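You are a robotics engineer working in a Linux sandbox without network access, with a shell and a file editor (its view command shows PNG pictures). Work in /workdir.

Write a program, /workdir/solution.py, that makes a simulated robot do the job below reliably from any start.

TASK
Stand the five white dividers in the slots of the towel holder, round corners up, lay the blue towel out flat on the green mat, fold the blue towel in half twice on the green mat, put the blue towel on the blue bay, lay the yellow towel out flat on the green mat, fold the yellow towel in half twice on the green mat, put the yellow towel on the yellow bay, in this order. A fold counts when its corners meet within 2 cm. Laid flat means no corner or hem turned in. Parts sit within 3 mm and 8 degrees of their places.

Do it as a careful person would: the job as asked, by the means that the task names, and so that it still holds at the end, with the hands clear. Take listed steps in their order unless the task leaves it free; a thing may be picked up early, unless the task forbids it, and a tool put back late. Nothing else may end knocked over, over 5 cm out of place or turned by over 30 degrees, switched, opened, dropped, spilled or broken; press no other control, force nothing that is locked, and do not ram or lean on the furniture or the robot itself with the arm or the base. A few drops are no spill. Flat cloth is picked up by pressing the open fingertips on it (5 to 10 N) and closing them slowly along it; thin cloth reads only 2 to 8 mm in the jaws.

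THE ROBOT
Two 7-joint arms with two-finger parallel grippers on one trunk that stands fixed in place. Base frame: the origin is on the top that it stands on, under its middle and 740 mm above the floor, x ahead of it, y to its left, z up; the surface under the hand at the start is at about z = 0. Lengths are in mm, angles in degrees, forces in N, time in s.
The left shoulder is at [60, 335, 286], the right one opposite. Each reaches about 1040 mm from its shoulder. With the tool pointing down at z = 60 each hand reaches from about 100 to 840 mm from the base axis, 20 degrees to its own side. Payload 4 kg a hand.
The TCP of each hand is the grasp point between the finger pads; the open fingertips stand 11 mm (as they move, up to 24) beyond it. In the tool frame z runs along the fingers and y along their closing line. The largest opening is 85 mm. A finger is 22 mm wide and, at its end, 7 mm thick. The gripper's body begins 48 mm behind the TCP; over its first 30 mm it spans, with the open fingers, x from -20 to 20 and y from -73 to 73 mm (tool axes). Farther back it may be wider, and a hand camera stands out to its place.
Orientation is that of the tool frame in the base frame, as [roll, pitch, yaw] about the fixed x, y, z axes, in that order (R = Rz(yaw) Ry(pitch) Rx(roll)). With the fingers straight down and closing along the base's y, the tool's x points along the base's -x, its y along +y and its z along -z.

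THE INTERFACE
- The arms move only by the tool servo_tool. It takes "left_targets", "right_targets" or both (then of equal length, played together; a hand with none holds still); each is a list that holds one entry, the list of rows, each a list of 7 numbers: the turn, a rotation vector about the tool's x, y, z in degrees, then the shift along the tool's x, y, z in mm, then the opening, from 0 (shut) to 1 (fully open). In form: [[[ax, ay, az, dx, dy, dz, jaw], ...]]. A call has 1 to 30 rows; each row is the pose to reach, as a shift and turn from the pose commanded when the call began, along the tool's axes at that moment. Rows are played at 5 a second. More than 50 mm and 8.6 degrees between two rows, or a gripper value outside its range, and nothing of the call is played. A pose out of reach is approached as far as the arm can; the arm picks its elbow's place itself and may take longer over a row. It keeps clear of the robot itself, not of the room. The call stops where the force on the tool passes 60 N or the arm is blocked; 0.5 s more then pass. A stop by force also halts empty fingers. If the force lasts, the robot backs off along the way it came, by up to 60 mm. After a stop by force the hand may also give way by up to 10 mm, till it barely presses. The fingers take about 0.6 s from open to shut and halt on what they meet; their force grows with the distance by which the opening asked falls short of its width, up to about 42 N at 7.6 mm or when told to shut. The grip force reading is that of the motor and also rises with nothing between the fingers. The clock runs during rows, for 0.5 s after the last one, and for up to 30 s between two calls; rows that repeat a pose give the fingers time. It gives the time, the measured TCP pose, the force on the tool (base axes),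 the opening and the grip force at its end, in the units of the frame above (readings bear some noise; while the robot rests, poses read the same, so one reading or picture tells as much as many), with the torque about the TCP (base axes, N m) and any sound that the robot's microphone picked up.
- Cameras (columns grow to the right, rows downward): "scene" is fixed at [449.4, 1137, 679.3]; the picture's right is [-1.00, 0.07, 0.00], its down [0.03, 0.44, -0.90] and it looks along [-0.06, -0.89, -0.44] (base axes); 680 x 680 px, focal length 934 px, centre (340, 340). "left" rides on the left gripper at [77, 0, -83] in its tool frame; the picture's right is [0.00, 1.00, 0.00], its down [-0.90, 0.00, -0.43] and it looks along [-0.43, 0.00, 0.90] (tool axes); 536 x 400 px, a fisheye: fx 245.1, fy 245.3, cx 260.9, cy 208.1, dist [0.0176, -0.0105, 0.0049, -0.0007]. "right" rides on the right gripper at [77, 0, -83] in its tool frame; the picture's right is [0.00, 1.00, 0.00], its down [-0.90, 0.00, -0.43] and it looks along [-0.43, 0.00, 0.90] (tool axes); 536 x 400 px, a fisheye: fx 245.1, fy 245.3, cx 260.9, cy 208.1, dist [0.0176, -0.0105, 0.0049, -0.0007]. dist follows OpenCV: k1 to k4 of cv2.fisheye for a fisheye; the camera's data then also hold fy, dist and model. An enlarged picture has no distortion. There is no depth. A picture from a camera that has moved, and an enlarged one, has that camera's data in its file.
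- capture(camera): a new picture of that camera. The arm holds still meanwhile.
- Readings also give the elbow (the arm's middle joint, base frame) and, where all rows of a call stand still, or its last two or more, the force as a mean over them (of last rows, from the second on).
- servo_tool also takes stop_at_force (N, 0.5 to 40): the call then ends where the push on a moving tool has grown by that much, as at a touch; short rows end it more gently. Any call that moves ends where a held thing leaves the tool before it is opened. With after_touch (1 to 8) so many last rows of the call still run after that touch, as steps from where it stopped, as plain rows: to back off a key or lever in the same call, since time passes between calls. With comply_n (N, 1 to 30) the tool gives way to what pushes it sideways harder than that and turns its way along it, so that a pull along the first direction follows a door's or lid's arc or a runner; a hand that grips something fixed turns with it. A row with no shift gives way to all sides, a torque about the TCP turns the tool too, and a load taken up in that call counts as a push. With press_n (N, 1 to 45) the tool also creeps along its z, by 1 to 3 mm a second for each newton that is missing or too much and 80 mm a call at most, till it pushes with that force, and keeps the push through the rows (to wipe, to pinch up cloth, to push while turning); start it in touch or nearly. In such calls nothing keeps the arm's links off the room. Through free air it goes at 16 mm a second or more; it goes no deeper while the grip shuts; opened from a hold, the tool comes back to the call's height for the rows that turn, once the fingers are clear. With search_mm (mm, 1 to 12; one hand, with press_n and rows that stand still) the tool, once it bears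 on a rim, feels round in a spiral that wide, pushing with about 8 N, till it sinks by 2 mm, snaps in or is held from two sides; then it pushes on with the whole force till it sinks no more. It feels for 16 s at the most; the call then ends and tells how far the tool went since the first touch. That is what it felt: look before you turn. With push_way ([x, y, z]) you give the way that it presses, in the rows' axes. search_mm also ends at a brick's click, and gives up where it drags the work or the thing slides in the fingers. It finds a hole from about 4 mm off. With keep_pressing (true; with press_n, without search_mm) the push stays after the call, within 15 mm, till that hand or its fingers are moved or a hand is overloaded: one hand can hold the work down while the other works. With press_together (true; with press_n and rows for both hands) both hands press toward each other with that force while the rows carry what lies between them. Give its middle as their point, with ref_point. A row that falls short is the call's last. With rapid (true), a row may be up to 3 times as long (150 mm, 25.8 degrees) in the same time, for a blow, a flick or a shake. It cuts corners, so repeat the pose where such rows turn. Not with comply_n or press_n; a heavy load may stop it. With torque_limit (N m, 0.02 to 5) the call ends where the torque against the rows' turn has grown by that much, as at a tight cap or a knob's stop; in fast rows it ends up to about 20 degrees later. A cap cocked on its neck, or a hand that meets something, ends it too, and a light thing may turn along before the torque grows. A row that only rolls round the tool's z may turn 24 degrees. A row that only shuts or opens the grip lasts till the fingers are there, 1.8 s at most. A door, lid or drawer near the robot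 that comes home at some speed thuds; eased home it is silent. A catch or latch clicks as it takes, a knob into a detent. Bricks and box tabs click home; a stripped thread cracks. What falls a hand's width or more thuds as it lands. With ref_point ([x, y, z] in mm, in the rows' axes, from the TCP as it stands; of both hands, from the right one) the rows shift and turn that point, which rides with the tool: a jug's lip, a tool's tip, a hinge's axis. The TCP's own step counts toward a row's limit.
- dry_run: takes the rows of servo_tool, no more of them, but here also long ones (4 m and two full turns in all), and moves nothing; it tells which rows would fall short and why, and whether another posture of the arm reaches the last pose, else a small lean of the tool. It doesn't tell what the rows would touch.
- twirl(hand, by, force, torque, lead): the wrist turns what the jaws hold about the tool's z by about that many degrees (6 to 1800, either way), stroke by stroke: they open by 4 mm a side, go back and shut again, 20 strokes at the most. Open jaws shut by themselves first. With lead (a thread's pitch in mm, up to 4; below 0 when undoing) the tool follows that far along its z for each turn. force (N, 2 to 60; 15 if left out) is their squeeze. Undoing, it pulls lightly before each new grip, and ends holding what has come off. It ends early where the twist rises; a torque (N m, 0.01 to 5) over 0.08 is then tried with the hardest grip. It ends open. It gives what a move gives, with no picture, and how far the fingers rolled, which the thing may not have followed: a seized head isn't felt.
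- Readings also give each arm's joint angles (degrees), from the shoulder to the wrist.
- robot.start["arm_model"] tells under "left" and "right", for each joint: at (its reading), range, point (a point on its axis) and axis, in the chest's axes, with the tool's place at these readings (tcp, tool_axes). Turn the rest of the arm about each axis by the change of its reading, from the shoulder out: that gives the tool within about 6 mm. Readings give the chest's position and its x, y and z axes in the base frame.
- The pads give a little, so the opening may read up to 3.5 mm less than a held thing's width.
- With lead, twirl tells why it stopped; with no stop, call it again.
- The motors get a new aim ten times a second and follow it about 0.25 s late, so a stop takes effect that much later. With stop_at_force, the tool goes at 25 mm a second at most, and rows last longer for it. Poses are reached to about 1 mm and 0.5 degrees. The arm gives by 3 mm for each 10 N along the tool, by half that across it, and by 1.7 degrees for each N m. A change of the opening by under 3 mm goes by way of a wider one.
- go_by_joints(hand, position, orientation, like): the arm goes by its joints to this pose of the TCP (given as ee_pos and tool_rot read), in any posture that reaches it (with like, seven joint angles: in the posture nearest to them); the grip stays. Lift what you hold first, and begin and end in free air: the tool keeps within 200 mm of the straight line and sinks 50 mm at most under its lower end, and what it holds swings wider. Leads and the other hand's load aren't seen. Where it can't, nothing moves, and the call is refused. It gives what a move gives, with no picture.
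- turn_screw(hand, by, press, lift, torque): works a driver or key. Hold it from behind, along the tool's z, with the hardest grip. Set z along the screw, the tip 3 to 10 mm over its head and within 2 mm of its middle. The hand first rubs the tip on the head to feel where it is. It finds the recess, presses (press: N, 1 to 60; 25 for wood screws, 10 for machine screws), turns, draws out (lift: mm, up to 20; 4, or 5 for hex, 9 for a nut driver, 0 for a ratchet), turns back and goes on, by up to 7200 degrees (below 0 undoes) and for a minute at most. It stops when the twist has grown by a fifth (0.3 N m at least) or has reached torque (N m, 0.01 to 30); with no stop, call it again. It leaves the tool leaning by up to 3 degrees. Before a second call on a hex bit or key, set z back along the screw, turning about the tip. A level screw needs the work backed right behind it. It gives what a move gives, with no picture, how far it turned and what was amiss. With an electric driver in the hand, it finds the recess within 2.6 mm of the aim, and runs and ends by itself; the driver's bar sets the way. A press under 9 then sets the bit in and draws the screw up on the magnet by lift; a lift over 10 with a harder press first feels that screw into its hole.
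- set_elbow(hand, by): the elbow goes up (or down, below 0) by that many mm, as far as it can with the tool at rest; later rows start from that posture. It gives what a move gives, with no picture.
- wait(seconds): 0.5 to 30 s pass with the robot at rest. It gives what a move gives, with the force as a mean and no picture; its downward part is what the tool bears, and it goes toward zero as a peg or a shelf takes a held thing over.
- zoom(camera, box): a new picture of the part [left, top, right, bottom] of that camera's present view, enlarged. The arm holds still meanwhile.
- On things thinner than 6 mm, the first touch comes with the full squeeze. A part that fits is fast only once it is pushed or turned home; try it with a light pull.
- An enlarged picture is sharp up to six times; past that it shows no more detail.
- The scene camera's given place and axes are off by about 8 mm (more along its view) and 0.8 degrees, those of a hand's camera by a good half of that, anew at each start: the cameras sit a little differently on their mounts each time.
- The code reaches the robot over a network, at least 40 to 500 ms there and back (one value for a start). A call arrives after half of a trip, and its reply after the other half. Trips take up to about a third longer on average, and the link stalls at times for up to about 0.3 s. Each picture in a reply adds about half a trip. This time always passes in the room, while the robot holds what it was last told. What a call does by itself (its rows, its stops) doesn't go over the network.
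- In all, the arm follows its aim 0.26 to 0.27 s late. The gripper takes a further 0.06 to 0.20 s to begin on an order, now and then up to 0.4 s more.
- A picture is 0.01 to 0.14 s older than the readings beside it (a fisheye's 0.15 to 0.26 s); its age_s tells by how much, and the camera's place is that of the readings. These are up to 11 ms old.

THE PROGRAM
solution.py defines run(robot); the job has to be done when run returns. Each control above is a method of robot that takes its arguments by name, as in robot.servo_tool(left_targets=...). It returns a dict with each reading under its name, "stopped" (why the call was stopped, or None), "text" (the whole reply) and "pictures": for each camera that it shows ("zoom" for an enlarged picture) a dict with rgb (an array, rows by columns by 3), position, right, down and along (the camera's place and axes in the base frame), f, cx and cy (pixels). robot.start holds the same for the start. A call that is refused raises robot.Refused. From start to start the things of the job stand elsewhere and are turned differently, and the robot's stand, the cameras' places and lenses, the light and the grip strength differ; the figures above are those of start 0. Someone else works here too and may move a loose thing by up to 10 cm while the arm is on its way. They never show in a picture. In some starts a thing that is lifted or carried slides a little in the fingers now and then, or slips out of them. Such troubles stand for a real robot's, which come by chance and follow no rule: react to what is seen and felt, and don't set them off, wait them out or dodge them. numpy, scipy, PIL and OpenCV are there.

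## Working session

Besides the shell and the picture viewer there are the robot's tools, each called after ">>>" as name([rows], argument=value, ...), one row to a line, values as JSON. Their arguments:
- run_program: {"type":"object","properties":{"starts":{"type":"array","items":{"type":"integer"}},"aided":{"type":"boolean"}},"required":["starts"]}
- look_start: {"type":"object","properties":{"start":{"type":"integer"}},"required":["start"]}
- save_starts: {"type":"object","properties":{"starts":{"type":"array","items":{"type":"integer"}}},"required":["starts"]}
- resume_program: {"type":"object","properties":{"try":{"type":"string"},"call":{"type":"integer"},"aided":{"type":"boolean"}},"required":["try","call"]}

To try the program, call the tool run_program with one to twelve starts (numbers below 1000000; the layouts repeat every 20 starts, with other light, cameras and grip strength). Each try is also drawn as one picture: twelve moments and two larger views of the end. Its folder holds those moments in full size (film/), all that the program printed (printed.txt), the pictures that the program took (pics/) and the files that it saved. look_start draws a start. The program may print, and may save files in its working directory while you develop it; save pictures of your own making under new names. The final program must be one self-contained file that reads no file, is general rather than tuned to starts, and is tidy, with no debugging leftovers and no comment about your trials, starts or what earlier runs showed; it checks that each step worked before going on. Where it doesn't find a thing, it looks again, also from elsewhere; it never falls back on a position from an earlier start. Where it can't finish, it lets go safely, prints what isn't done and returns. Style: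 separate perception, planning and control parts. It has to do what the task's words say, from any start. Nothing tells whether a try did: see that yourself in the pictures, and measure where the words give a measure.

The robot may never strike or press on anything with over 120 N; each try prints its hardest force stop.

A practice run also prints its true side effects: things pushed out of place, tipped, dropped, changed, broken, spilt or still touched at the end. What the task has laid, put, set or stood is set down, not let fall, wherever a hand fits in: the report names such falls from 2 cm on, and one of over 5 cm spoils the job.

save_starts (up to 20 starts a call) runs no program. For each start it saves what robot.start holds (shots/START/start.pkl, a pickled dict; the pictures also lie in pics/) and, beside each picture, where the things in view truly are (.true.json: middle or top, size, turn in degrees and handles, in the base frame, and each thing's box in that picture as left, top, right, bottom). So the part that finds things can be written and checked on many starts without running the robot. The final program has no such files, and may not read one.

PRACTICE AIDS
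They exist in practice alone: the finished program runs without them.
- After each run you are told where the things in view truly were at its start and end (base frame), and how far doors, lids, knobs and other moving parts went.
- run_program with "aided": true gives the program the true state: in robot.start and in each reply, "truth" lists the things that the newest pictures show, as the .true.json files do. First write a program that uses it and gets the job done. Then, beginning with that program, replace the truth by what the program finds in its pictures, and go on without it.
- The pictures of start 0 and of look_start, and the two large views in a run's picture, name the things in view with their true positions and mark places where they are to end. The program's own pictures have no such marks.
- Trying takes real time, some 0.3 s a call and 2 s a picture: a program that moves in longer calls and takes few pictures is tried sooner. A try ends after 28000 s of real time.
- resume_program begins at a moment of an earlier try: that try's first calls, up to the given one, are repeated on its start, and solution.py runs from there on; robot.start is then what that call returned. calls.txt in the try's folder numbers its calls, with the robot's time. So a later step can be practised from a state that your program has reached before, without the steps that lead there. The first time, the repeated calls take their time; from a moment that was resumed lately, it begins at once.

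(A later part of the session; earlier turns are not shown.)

>>> run_program(starts=[20,21,22,23,25,26,27,28], aided=true)

```text
start 20: the program ran to its end; ended at 486 s after 200 calls; force stops 0; side effects: none; picture: runs/025_start20/film.png
truly, at the start (base frame, mm): white divider middle [599.0, -442.0, 44.0], turned 18.0 degrees; white divider middle [586.0, -402.0, 44.0], turned 18.0 degrees; white divider middle [573.0, -362.0, 44.0], turned 18.0 degrees; white divider middle [560.0, -322.0, 44.0], turned 18.0 degrees; white divider middle [547.0, -282.0, 44.0], turned 18.0 degrees; blue towel middle [281.0, 348.0, 23.0], its own corners [[221.0, 386.0, 3.0], [297.0, 330.0, 4.0], [364.0, 234.0, 12.0], [226.0, 411.0, 38.0]], 27% lying open; green mat top [365.0, 60.0, 0.0], turned -90.0 degrees; blue bay top [305.0, -237.0, 12.0], turned -90.0 degrees; yellow towel middle [481.0, 348.0, 23.0], its own corners [[421.0, 386.0, 3.0], [497.0, 330.0, 4.0], [566.0, 236.0, 12.0], [426.0, 409.0, 37.0]], 27% lying open; yellow bay top [305.0, -433.0, 12.0], turned -90.0 degrees; divider stand middle [573.0, -362.0, 9.0], turned 18.0 degrees; wooden towel holder middle [315.0, -335.0, 13.0], turned -90.0 degrees
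truly, at the end (base frame, mm): white divider middle [599.0, -442.0, 44.0], turned 18.0 degrees; white divider middle [586.0, -402.0, 44.0], turned 18.0 degrees; white divider middle [573.0, -362.0, 44.0], turned 18.0 degrees; white divider middle [560.0, -322.0, 44.0], turned 18.0 degrees; white divider middle [547.0, -282.0, 44.0], turned 18.0 degrees; blue towel middle [303.0, -241.0, 24.0], its own corners [[236.0, -297.0, 21.0], [235.0, -304.0, 15.0], [244.0, -302.0, 41.0], [226.0, -298.0, 25.0]], 27% lying open; green mat top [365.0, 60.0, 0.0], turned -90.0 degrees; blue bay top [305.0, -237.0, 12.0], turned -90.0 degrees; yellow towel middle [305.0, -434.0, 24.0], its own corners [[238.0, -492.0, 21.0], [239.0, -500.0, 15.0], [250.0, -501.0, 39.0], [231.0, -491.0, 27.0]], 27% lying open; yellow bay top [305.0, -433.0, 12.0], turned -90.0 degrees; divider stand middle [573.0, -362.0, 9.0], turned 18.0 degrees; wooden towel holder middle [315.0, -335.0, 13.0], turned -90.0 degrees

start 21: the program ran to its end; ended at 528 s after 209 calls; force stops 0; side effects: none; picture: runs/025_start21/film.png
truly, at the start (base frame, mm): white divider middle [578.0, -422.0, 44.0], turned -9.0 degrees; white divider middle [584.0, -380.0, 44.0], turned -9.0 degrees; white divider middle [591.0, -339.0, 44.0], turned -9.0 degrees; white divider middle [598.0, -297.0, 44.0], turned -9.0 degrees; white divider middle [605.0, -256.0, 44.0], turned -9.0 degrees; blue towel middle [281.0, 348.0, 23.0], its own corners [[221.0, 386.0, 3.0], [297.0, 330.0, 4.0], [364.0, 234.0, 12.0], [226.0, 411.0, 38.0]], 27% lying open; green mat top [365.0, 60.0, 0.0], turned -90.0 degrees; blue bay top [305.0, -237.0, 12.0], turned -90.0 degrees; yellow towel middle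 [481.0, 348.0, 23.0], its own corners [[421.0, 386.0, 3.0], [497.0, 330.0, 4.0], [566.0, 236.0, 12.0], [426.0, 409.0, 37.0]], 27% lying open; yellow bay top [305.0, -433.0, 12.0], turned -90.0 degrees; divider stand middle [591.0, -339.0, 9.0], turned -9.0 degrees; wooden towel holder middle [315.0, -335.0, 13.0], turned -90.0 degrees
truly, at the end (base frame, mm): white divider middle [578.0, -422.0, 44.0], turned -9.0 degrees; white divider middle [584.0, -380.0, 44.0], turned -9.0 degrees; white divider middle [591.0, -339.0, 44.0], turned -9.0 degrees; white divider middle [598.0, -297.0, 44.0], turned -9.0 degrees; white divider middle [605.0, -256.0, 44.0], turned -9.0 degrees; blue towel middle [307.0, -241.0, 26.0], its own corners [[249.0, -300.0, 15.0], [254.0, -291.0, 22.0], [229.0, -291.0, 19.0], [242.0, -296.0, 48.0]], 28% lying open; green mat top [365.0, 60.0, 0.0], turned -90.0 degrees; blue bay top [305.0, -238.0, 12.0], turned -90.0 degrees; yellow towel middle [303.0, -437.0, 24.0], its own corners [[239.0, -503.0, 21.0], [242.0, -502.0, 15.0], [247.0, -496.0, 41.0], [229.0, -497.0, 23.0]], 28% lying open; yellow bay top [305.0, -433.0, 12.0], turned -90.0 degrees; divider stand middle [591.0, -339.0, 9.0], turned -9.0 degrees; wooden towel holder middle [315.0, -335.0, 13.0], turned -90.0 degrees

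start 22: the program ran to its end; ended at 638 s after 243 calls; force stops 0; side effects: none; picture: runs/025_start22/film.png
truly, at the start (base frame, mm): white divider middle [542.0, -426.0, 44.0], turned -4.0 degrees; white divider middle [545.0, -384.0, 44.0], turned -4.0 degrees; white divider middle [548.0, -342.0, 44.0], turned -4.0 degrees; white divider middle [551.0, -300.0, 44.0], turned -4.0 degrees; white divider middle [553.0, -258.0, 44.0], turned -4.0 degrees; blue towel middle [281.0, 348.0, 23.0], its own corners [[221.0, 386.0, 3.0], [297.0, 330.0, 4.0], [364.0, 234.0, 12.0], [226.0, 411.0, 38.0]], 27% lying open; green mat top [365.0, 60.0, 0.0], turned -90.0 degrees; blue bay top [305.0, -237.0, 12.0], turned -90.0 degrees; yellow towel middle [481.0, 348.0, 23.0], its own corners [[421.0, 386.0, 3.0], [497.0, 330.0, 4.0], [566.0, 236.0, 12.0], [426.0, 409.0, 37.0]], 27% lying open; yellow bay top [305.0, -433.0, 12.0], turned -90.0 degrees; wooden towel holder middle [315.0, -335.0, 13.0], turned -90.0 degrees; divider stand middle [548.0, -342.0, 9.0], turned -4.0 degrees
truly, at the end (base frame, mm): white divider middle [542.0, -426.0, 44.0], turned -4.0 degrees; white divider middle [545.0, -384.0, 44.0], turned -4.0 degrees; white divider middle [548.0, -342.0, 44.0], turned -4.0 degrees; white divider middle [551.0, -300.0, 44.0], turned -4.0 degrees; white divider middle [553.0, -258.0, 44.0], turned -4.0 degrees; blue towel middle [301.0, -240.0, 25.0], its own corners [[237.0, -303.0, 21.0], [237.0, -305.0, 15.0], [248.0, -307.0, 41.0], [225.0, -295.0, 19.0]], 27% lying open; green mat top [365.0, 60.0, 0.0], turned -90.0 degrees; blue bay top [305.0, -237.0, 12.0], turned -90.0 degrees; yellow towel middle [299.0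, -434.0, 25.0], its own corners [[228.0, -500.0, 15.0], [229.0, -484.0, 21.0], [221.0, -481.0, 27.0], [242.0, -498.0, 26.0]], 26% lying open; yellow bay top [305.0, -433.0, 12.0], turned -90.0 degrees; divider stand middle [548.0, -342.0, 9.0], turned -4.0 degrees; wooden towel holder middle [315.0, -335.0, 13.0], turned -90.0 degrees

start 23: the program ran to its end; ended at 625 s after 249 calls; force stops 0; side effects: none; picture: runs/025_start23/film.png
truly, at the start (base frame, mm): white divider middle [599.0, -400.0, 44.0], turned -1.0 degrees; white divider middle [600.0, -358.0, 44.0], turned -1.0 degrees; white divider middle [600.0, -316.0, 44.0], turned -1.0 degrees; white divider middle [601.0, -274.0, 44.0], turned -1.0 degrees; white divider middle [602.0, -232.0, 44.0], turned -1.0 degrees; blue towel middle [281.0, 348.0, 23.0], its own corners [[221.0, 386.0, 3.0], [297.0, 330.0, 4.0], [364.0, 234.0, 12.0], [226.0, 411.0, 38.0]], 27% lying open; green mat top [365.0, 60.0, 0.0], turned -90.0 degrees; blue bay top [305.0, -237.0, 12.0], turned -90.0 degrees; yellow towel middle [481.0, 348.0, 23.0], its own corners [[421.0, 386.0, 3.0], [497.0, 330.0, 4.0], [566.0, 236.0, 12.0], [426.0, 409.0, 37.0]], 27% lying open; yellow bay top [305.0, -433.0, 12.0], turned -90.0 degrees; divider stand middle [600.0, -316.0, 9.0], turned -1.0 degrees; wooden towel holder middle [315.0, -335.0, 13.0], turned -90.0 degrees
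truly, at the end (base frame, mm): white divider middle [599.0, -400.0, 44.0], turned -1.0 degrees; white divider middle [600.0, -358.0, 44.0], turned -1.0 degrees; white divider middle [600.0, -316.0, 44.0], turned -1.0 degrees; white divider middle [601.0, -274.0, 44.0], turned -1.0 degrees; white divider middle [602.0, -232.0, 44.0], turned -1.0 degrees; blue towel middle [302.0, -241.0, 24.0], its own corners [[225.0, -296.0, 19.0], [235.0, -304.0, 18.0], [244.0, -300.0, 40.0], [227.0, -293.0, 25.0]], 27% lying open; green mat top [365.0, 60.0, 0.0], turned -90.0 degrees; blue bay top [305.0, -237.0, 12.0], turned -90.0 degrees; yellow towel middle [305.0, -435.0, 28.0], its own corners [[235.0, -496.0, 15.0], [224.0, -480.0, 20.0], [247.0, -501.0, 30.0], [243.0, -497.0, 42.0]], 26% lying open; yellow bay top [305.0, -433.0, 12.0], turned -90.0 degrees; wooden towel holder middle [315.0, -335.0, 13.0], turned -90.0 degrees; divider stand middle [600.0, -316.0, 9.0], turned -1.0 degrees

start 25: the program ran to its end; ended at 604 s after 221 calls; force stops 0; side effects: none; picture: runs/025_start25/film.png
truly, at the start (base frame, mm): white divider middle [565.0, -410.0, 44.0], turned -21.0 degrees; white divider middle [580.0, -370.0, 44.0], turned -21.0 degrees; white divider middle [595.0, -331.0, 44.0], turned -21.0 degrees; white divider middle [610.0, -292.0, 44.0], turned -21.0 degrees; white divider middle [624.0, -253.0, 44.0], turned -21.0 degrees; blue towel middle [281.0, 348.0, 23.0], its own corners [[221.0, 386.0, 3.0], [297.0, 330.0, 4.0], [364.0, 234.0, 12.0], [226.0, 411.0, 38.0]], 27% lying open; green mat top [365.0, 60.0, 0.0], turned -90.0 degrees; blue bay top [305.0, -237.0, 12.0], turned -90.0 degrees; yellow towel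 middle [481.0, 348.0, 23.0], its own corners [[421.0, 386.0, 3.0], [497.0, 330.0, 4.0], [566.0, 236.0, 12.0], [426.0, 409.0, 37.0]], 27% lying open; yellow bay top [305.0, -433.0, 12.0], turned -90.0 degrees; divider stand middle [595.0, -331.0, 9.0], turned -21.0 degrees; wooden towel holder middle [315.0, -335.0, 13.0], turned -90.0 degrees
truly, at the end (base frame, mm): white divider middle [565.0, -410.0, 44.0], turned -21.0 degrees; white divider middle [580.0, -370.0, 44.0], turned -21.0 degrees; white divider middle [595.0, -331.0, 44.0], turned -21.0 degrees; white divider middle [610.0, -292.0, 44.0], turned -21.0 degrees; white divider middle [624.0, -253.0, 44.0], turned -21.0 degrees; blue towel middle [299.0, -241.0, 25.0], its own corners [[235.0, -303.0, 21.0], [233.0, -303.0, 15.0], [245.0, -304.0, 42.0], [223.0, -295.0, 23.0]], 26% lying open; green mat top [365.0, 60.0, 0.0], turned -90.0 degrees; blue bay top [305.0, -237.0, 12.0], turned -90.0 degrees; yellow towel middle [302.0, -435.0, 25.0], its own corners [[233.0, -489.0, 23.0], [232.0, -495.0, 18.0], [245.0, -500.0, 42.0], [222.0, -484.0, 28.0]], 28% lying open; yellow bay top [305.0, -433.0, 12.0], turned -90.0 degrees; divider stand middle [595.0, -331.0, 9.0], turned -21.0 degrees; wooden towel holder middle [315.0, -335.0, 13.0], turned -90.0 degrees

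start 26: the program ran to its end; ended at 615 s after 233 calls; force stops 0; side effects: towel yellow is still touched; picture: runs/025_start26/film.png
truly, at the start (base frame, mm): white divider middle [557.0, -441.0, 44.0], turned -6.0 degrees; white divider middle [561.0, -399.0, 44.0], turned -6.0 degrees; white divider middle [566.0, -358.0, 44.0], turned -6.0 degrees; white divider middle [570.0, -316.0, 44.0], turned -6.0 degrees; white divider middle [575.0, -274.0, 44.0], turned -6.0 degrees; blue towel middle [281.0, 348.0, 23.0], its own corners [[221.0, 386.0, 3.0], [297.0, 330.0, 4.0], [364.0, 234.0, 12.0], [226.0, 411.0, 38.0]], 27% lying open; green mat top [365.0, 60.0, 0.0], turned -90.0 degrees; blue bay top [305.0, -237.0, 12.0], turned -90.0 degrees; yellow towel middle [481.0, 348.0, 23.0], its own corners [[421.0, 386.0, 3.0], [497.0, 330.0, 4.0], [566.0, 236.0, 12.0], [426.0, 409.0, 37.0]], 27% lying open; yellow bay top [305.0, -433.0, 12.0], turned -90.0 degrees; divider stand middle [566.0, -358.0, 9.0], turned -6.0 degrees; wooden towel holder middle [315.0, -335.0, 13.0], turned -90.0 degrees
truly, at the end (base frame, mm): white divider middle [557.0, -441.0, 44.0], turned -6.0 degrees; white divider middle [561.0, -399.0, 44.0], turned -6.0 degrees; white divider middle [566.0, -358.0, 44.0], turned -6.0 degrees; white divider middle [570.0, -316.0, 44.0], turned -6.0 degrees; white divider middle [575.0, -274.0, 44.0], turned -6.0 degrees; blue towel middle [298.0, -244.0, 24.0], its own corners [[243.0, -310.0, 15.0], [239.0, -296.0, 34.0], [226.0, -303.0, 27.0], [228.0, -311.0, 23.0]], 27% lying open; green mat top [365.0, 60.0, 0.0], turned -90.0 degrees; blue bay top [305.0, -237.0, 12.0], turned -90.0 degrees;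 yellow towel middle [432.0, 93.0, 9.0], its own corners [[558.0, 33.0, 23.0], [471.0, 192.0, 6.0], [339.0, 173.0, 3.0], [382.0, -83.0, 3.0]], 66% lying open; yellow bay top [305.0, -433.0, 12.0], turned -90.0 degrees; divider stand middle [566.0, -358.0, 9.0], turned -6.0 degrees; wooden towel holder middle [315.0, -335.0, 13.0], turned -90.0 degrees

start 27: the program ran to its end; ended at 534 s after 200 calls; force stops 0; side effects: none; picture: runs/025_start27/film.png
truly, at the start (base frame, mm): white divider middle [558.0, -388.0, 44.0], turned -11.0 degrees; white divider middle [566.0, -346.0, 44.0], turned -11.0 degrees; white divider middle [574.0, -305.0, 44.0], turned -11.0 degrees; white divider middle [582.0, -264.0, 44.0], turned -11.0 degrees; white divider middle [590.0, -223.0, 44.0], turned -11.0 degrees; blue towel middle [281.0, 348.0, 23.0], its own corners [[221.0, 386.0, 3.0], [297.0, 330.0, 4.0], [364.0, 234.0, 12.0], [226.0, 411.0, 38.0]], 27% lying open; green mat top [365.0, 60.0, 0.0], turned -90.0 degrees; blue bay top [305.0, -237.0, 12.0], turned -90.0 degrees; yellow towel middle [481.0, 348.0, 23.0], its own corners [[421.0, 386.0, 3.0], [497.0, 330.0, 4.0], [566.0, 236.0, 12.0], [426.0, 409.0, 37.0]], 27% lying open; yellow bay top [305.0, -433.0, 12.0], turned -90.0 degrees; divider stand middle [574.0, -305.0, 9.0], turned -11.0 degrees; wooden towel holder middle [315.0, -335.0, 13.0], turned -90.0 degrees
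truly, at the end (base frame, mm): white divider middle [558.0, -388.0, 44.0], turned -11.0 degrees; white divider middle [566.0, -346.0, 44.0], turned -11.0 degrees; white divider middle [574.0, -305.0, 44.0], turned -11.0 degrees; white divider middle [582.0, -264.0, 44.0], turned -11.0 degrees; white divider middle [590.0, -223.0, 44.0], turned -11.0 degrees; blue towel middle [303.0, -235.0, 24.0], its own corners [[223.0, -277.0, 19.0], [235.0, -301.0, 18.0], [241.0, -293.0, 39.0], [228.0, -285.0, 29.0]], 29% lying open; green mat top [365.0, 60.0, 0.0], turned -90.0 degrees; blue bay top [305.0, -237.0, 12.0], turned -90.0 degrees; yellow towel middle [299.0, -436.0, 24.0], its own corners [[233.0, -498.0, 21.0], [235.0, -501.0, 15.0], [245.0, -500.0, 40.0], [225.0, -492.0, 23.0]], 26% lying open; yellow bay top [305.0, -433.0, 12.0], turned -90.0 degrees; divider stand middle [574.0, -305.0, 9.0], turned -11.0 degrees; wooden towel holder middle [315.0, -335.0, 13.0], turned -90.0 degrees

start 28: the program ran to its end; ended at 496 s after 200 calls; force stops 0; side effects: none; picture: runs/025_start28/film.png
truly, at the start (base frame, mm): white divider middle [612.0, -402.0, 44.0], turned 11.0 degrees; white divider middle [604.0, -361.0, 44.0], turned 11.0 degrees; white divider middle [596.0, -320.0, 44.0], turned 11.0 degrees; white divider middle [588.0, -279.0, 44.0], turned 11.0 degrees; white divider middle [580.0, -238.0, 44.0], turned 11.0 degrees; blue towel middle [281.0, 348.0, 23.0], its own corners [[221.0, 386.0, 3.0], [297.0, 330.0, 4.0], [364.0, 234.0, 12.0], [226.0, 411.0, 38.0]], 27% lying open; green mat top [365.0, 60.0, 0.0], turned -90.0 degrees; blue bay top [305.0, -237.0, 12.0], turned -90.0 degrees; yellow towel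 middle [481.0, 348.0, 23.0], its own corners [[421.0, 386.0, 3.0], [497.0, 330.0, 4.0], [566.0, 236.0, 12.0], [426.0, 409.0, 37.0]], 27% lying open; yellow bay top [305.0, -433.0, 12.0], turned -90.0 degrees; divider stand middle [596.0, -320.0, 9.0], turned 11.0 degrees; wooden towel holder middle [315.0, -335.0, 13.0], turned -90.0 degrees
truly, at the end (base frame, mm): white divider middle [612.0, -402.0, 44.0], turned 11.0 degrees; white divider middle [604.0, -361.0, 44.0], turned 11.0 degrees; white divider middle [596.0, -320.0, 44.0], turned 11.0 degrees; white divider middle [588.0, -279.0, 44.0], turned 11.0 degrees; white divider middle [580.0, -238.0, 44.0], turned 11.0 degrees; blue towel middle [298.0, -242.0, 24.0], its own corners [[235.0, -310.0, 15.0], [244.0, -303.0, 35.0], [226.0, -300.0, 23.0], [233.0, -310.0, 20.0]], 27% lying open; green mat top [365.0, 60.0, 0.0], turned -90.0 degrees; blue bay top [305.0, -237.0, 12.0], turned -90.0 degrees; yellow towel middle [302.0, -435.0, 24.0], its own corners [[234.0, -493.0, 22.0], [233.0, -498.0, 17.0], [244.0, -498.0, 39.0], [223.0, -487.0, 28.0]], 27% lying open; yellow bay top [305.0, -433.0, 12.0], turned -90.0 degrees; wooden towel holder middle [315.0, -335.0, 13.0], turned -90.0 degrees; divider stand middle [596.0, -320.0, 9.0], turned 11.0 degrees
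```

```bash
cd /workdir && cat > dev/pw.sh <<'E'
r=${1:-$(ls /workdir/runs | tail -1 | cut -c1-3)}
for d in /workdir/runs/${r}_*; do echo -n "${d##*start}: "; grep -E "pinch \[|width" $d/log.txt | cut -d' ' -f3- | tr '\n' ' ' | sed 's/pinch //g; s/width \([0-9]*\)\.[0-9]/w\1/g'; echo; done
E
python3 dev/fs.py - | sed "s/'SLOTS': (), 'ROUNDS': 7,*//" && sh dev/pw.sh
```

```text
== 20 { 'STACK_PINCH': (4, 68, 15, 28)}
  b fl #92 z 14,3,3,3 | half -6,-3,3 -6,-15,21 | #110 -6,-2,6 -6,-13,8 -5,0,29 (14) | bay -7,1,6 -6,-9,10 -2,9,26 (18) at -2,-4
  y fl #167 z 18,4,5,4 | half -4,-4,4 0,-13,15 | #185 -3,-4,5 -7,-11,8 -1,3,24 (15) | bay -8,-1,6 -9,-8,12 1,11,24 (21) at 0,-1
== 21 { 'BY_EDGE': 1, 'STACK_PINCH': (4, 68, 15, 28)}
  b fll #103 z 8,3,4,3 | half 1,-9,11 11,-14,4 | #121 3,-9,8 -5,-17,11 -7,-1,22 (18) | bay -9,5,7 -9,-20,4 -4,-7,33 (25) at 2,-4
  y fl #177 z 17,4,4,3 | half 4,-7,8 9,-9,13 | #195 4,-6,6 0,-16,13 -5,2,27 (19) | bay 1,-3,6 -5,-13,8 -6,5,26 (18) at -2,-4
== 22 {}
  b fl #96 z 17,5,5,3 | half -1,3,4 -3,-9,14 | #114 -3,4,5 -7,-17,6 -1,2,21 (21) | bay -2,0,6 -10,-12,4 2,11,26 (26) at -4,-3
  y flfl #212 z 6,9,9,12 | half -10,7,5 -2,-12,-1 | #229 -11,7,6 -8,-2,14 -1,12,15 (16) | bay -16,1,6 -19,-7,12 -2,14,11 (27) at -6,-1
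== 23 { 'STACK_PINCH': (4, 68, 15, 28)}
  b fl #93 z 16,8,4,3 | half -6,-6,1 0,-15,14 | #111 -7,-7,1 -11,-11,4 -9,-1,21 (16) | bay -8,-10,1 -11,-8,7 -4,9,22 (19) at -3,-4
  y fffl #217 z 15,3,8,3 | half -10,-1,11 6,-18,5 | #234 -7,-4,9 7,14,12 -1,6,20 (23) | bay -16,-11,5 5,12,15 1,8,27 (31) at 0,-2
== 25 {}
  b fll #104 z 9,4,3,3 | half -3,4,6 -7,-10,24 | #122 -3,5,4 -9,-12,7 0,9,23 (23) | bay 0,2,6 -8,-10,8 1,12,27 (24) at -6,-4
  y fll #190 z 8,3,4,3 | half -10,6,15 -7,-10,19 | #208 -7,2,3 -8,-13,7 0,6,22 (21) | bay -6,1,5 -11,-10,10 5,13,24 (28) at -3,-2
== 26 {}
    # 233 CRASH Traceback (most recent call last):
    <run_path>.Setback: the yellow towel could not be finished
  b fl #92 z 11,3,3,15 | half -6,-1,15 14,-14,9 | #109 -1,-4,8 -9,-12,6 -17,-1,14 (17) | bay 1,-15,8 -7,-17,12 -14,-4,19 (19) at -7,-7
== 27 {}
  b fl #92 z 16,4,5,3 | half -11,3,-1 -7,-25,6 | #110 -14,-1,1 -9,2,9 -8,12,19 (14) | bay -24,-12,1 -16,-7,11 -8,6,21 (27) at -2,2
  y fl #167 z 14,13,3,3 | half -4,-8,1 -1,-14,16 | #185 -5,-8,1 -9,-14,3 -7,-2,22 (17) | bay -3,-2,6 -9,-10,8 -1,10,25 (22) at -6,-3
== 28 {}
  b fl #93 z 5,15,3,14 | half -1,2,5 8,-11,10 | #112 0,3,6 -9,-5,6 -7,10,19 (15) | bay 0,-2,5 -10,-9,8 -7,9,20 (18) at -7,-5
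  y fl #168 z 12,4,17,3 | half -3,-1,5 0,-15,6 | #186 -3,0,5 -6,-16,15 -2,0,20 (17) | bay -5,1,5 -11,-10,11 0,11,22 (24) at -3,-2
20: [3.3] [6.1] w249 [4.1 4.4] w243 [4.2 4.0] [7.3] [15.6] [3.5] [6.8] w249 [3.8 4.5] w238 [4.5 2.9] [9.0] [15.4] 
21: [3.8] [7.3] w302 [6.4 3.9] w222 [3.8 4.1] w219 [5.9 6.7] [8.3] [11.6] [3.9] [7.6] w273 [3.8 4.2] w228 [6.5 6.4] [12.6] [13.8] 
22: [3.1] [6.0] w251 [3.4 4.0] w224 [3.6 3.3] [8.6] [13.5] [3.5] [6.2] w241 [3.5 6.1] w215 [3.5] [4.8] w293 [4.4 4.0] w221 [3.2 3.2] [7.6] [14.1] 
23: [4.2] [8.4] w254 [3.9 4.5] w226 [4.0 2.7] [8.4] [15.6] [3.3] [8.3] w250 [6.7] [9.1] w251 [3.1] [6.4] w278 [3.9 4.0] w242 [3.6 4.4] [8.9] [15.5] 
25: [4.6] [6.7] w300 [3.8 5.3] w229 [4.0 5.0] w223 [4.3 4.3] [10.4] [15.0] [4.5] [4.2] w281 [3.9 4.7] w229 [5.0 6.0] w214 [4.5 3.9] [10.6] [12.8] 
26: [4.0] [6.8] w248 [3.8 4.3] w242 [4.1 4.0] [8.4] [12.3] [4.5] [6.9] w262 [3.9 5.2] w223 [4.9 6.4] w240 [4.7 5.0] w220 [5.4] [5.6] w219 
27: [3.5] [4.5] w239 [3.7 5.3] w229 [6.9 4.5] [8.0] [14.4] [3.7] [4.5] w261 [3.4 5.4] w223 [4.0 3.6] [7.6] [13.3] 
28: [3.0] [8.3] w259 [4.4 3.1] w241 [4.0 4.2] [10.0] [12.2] [3.6] [4.5] w246 [3.4 4.3] w243 [3.4 2.6] [7.2] [13.6] 
```

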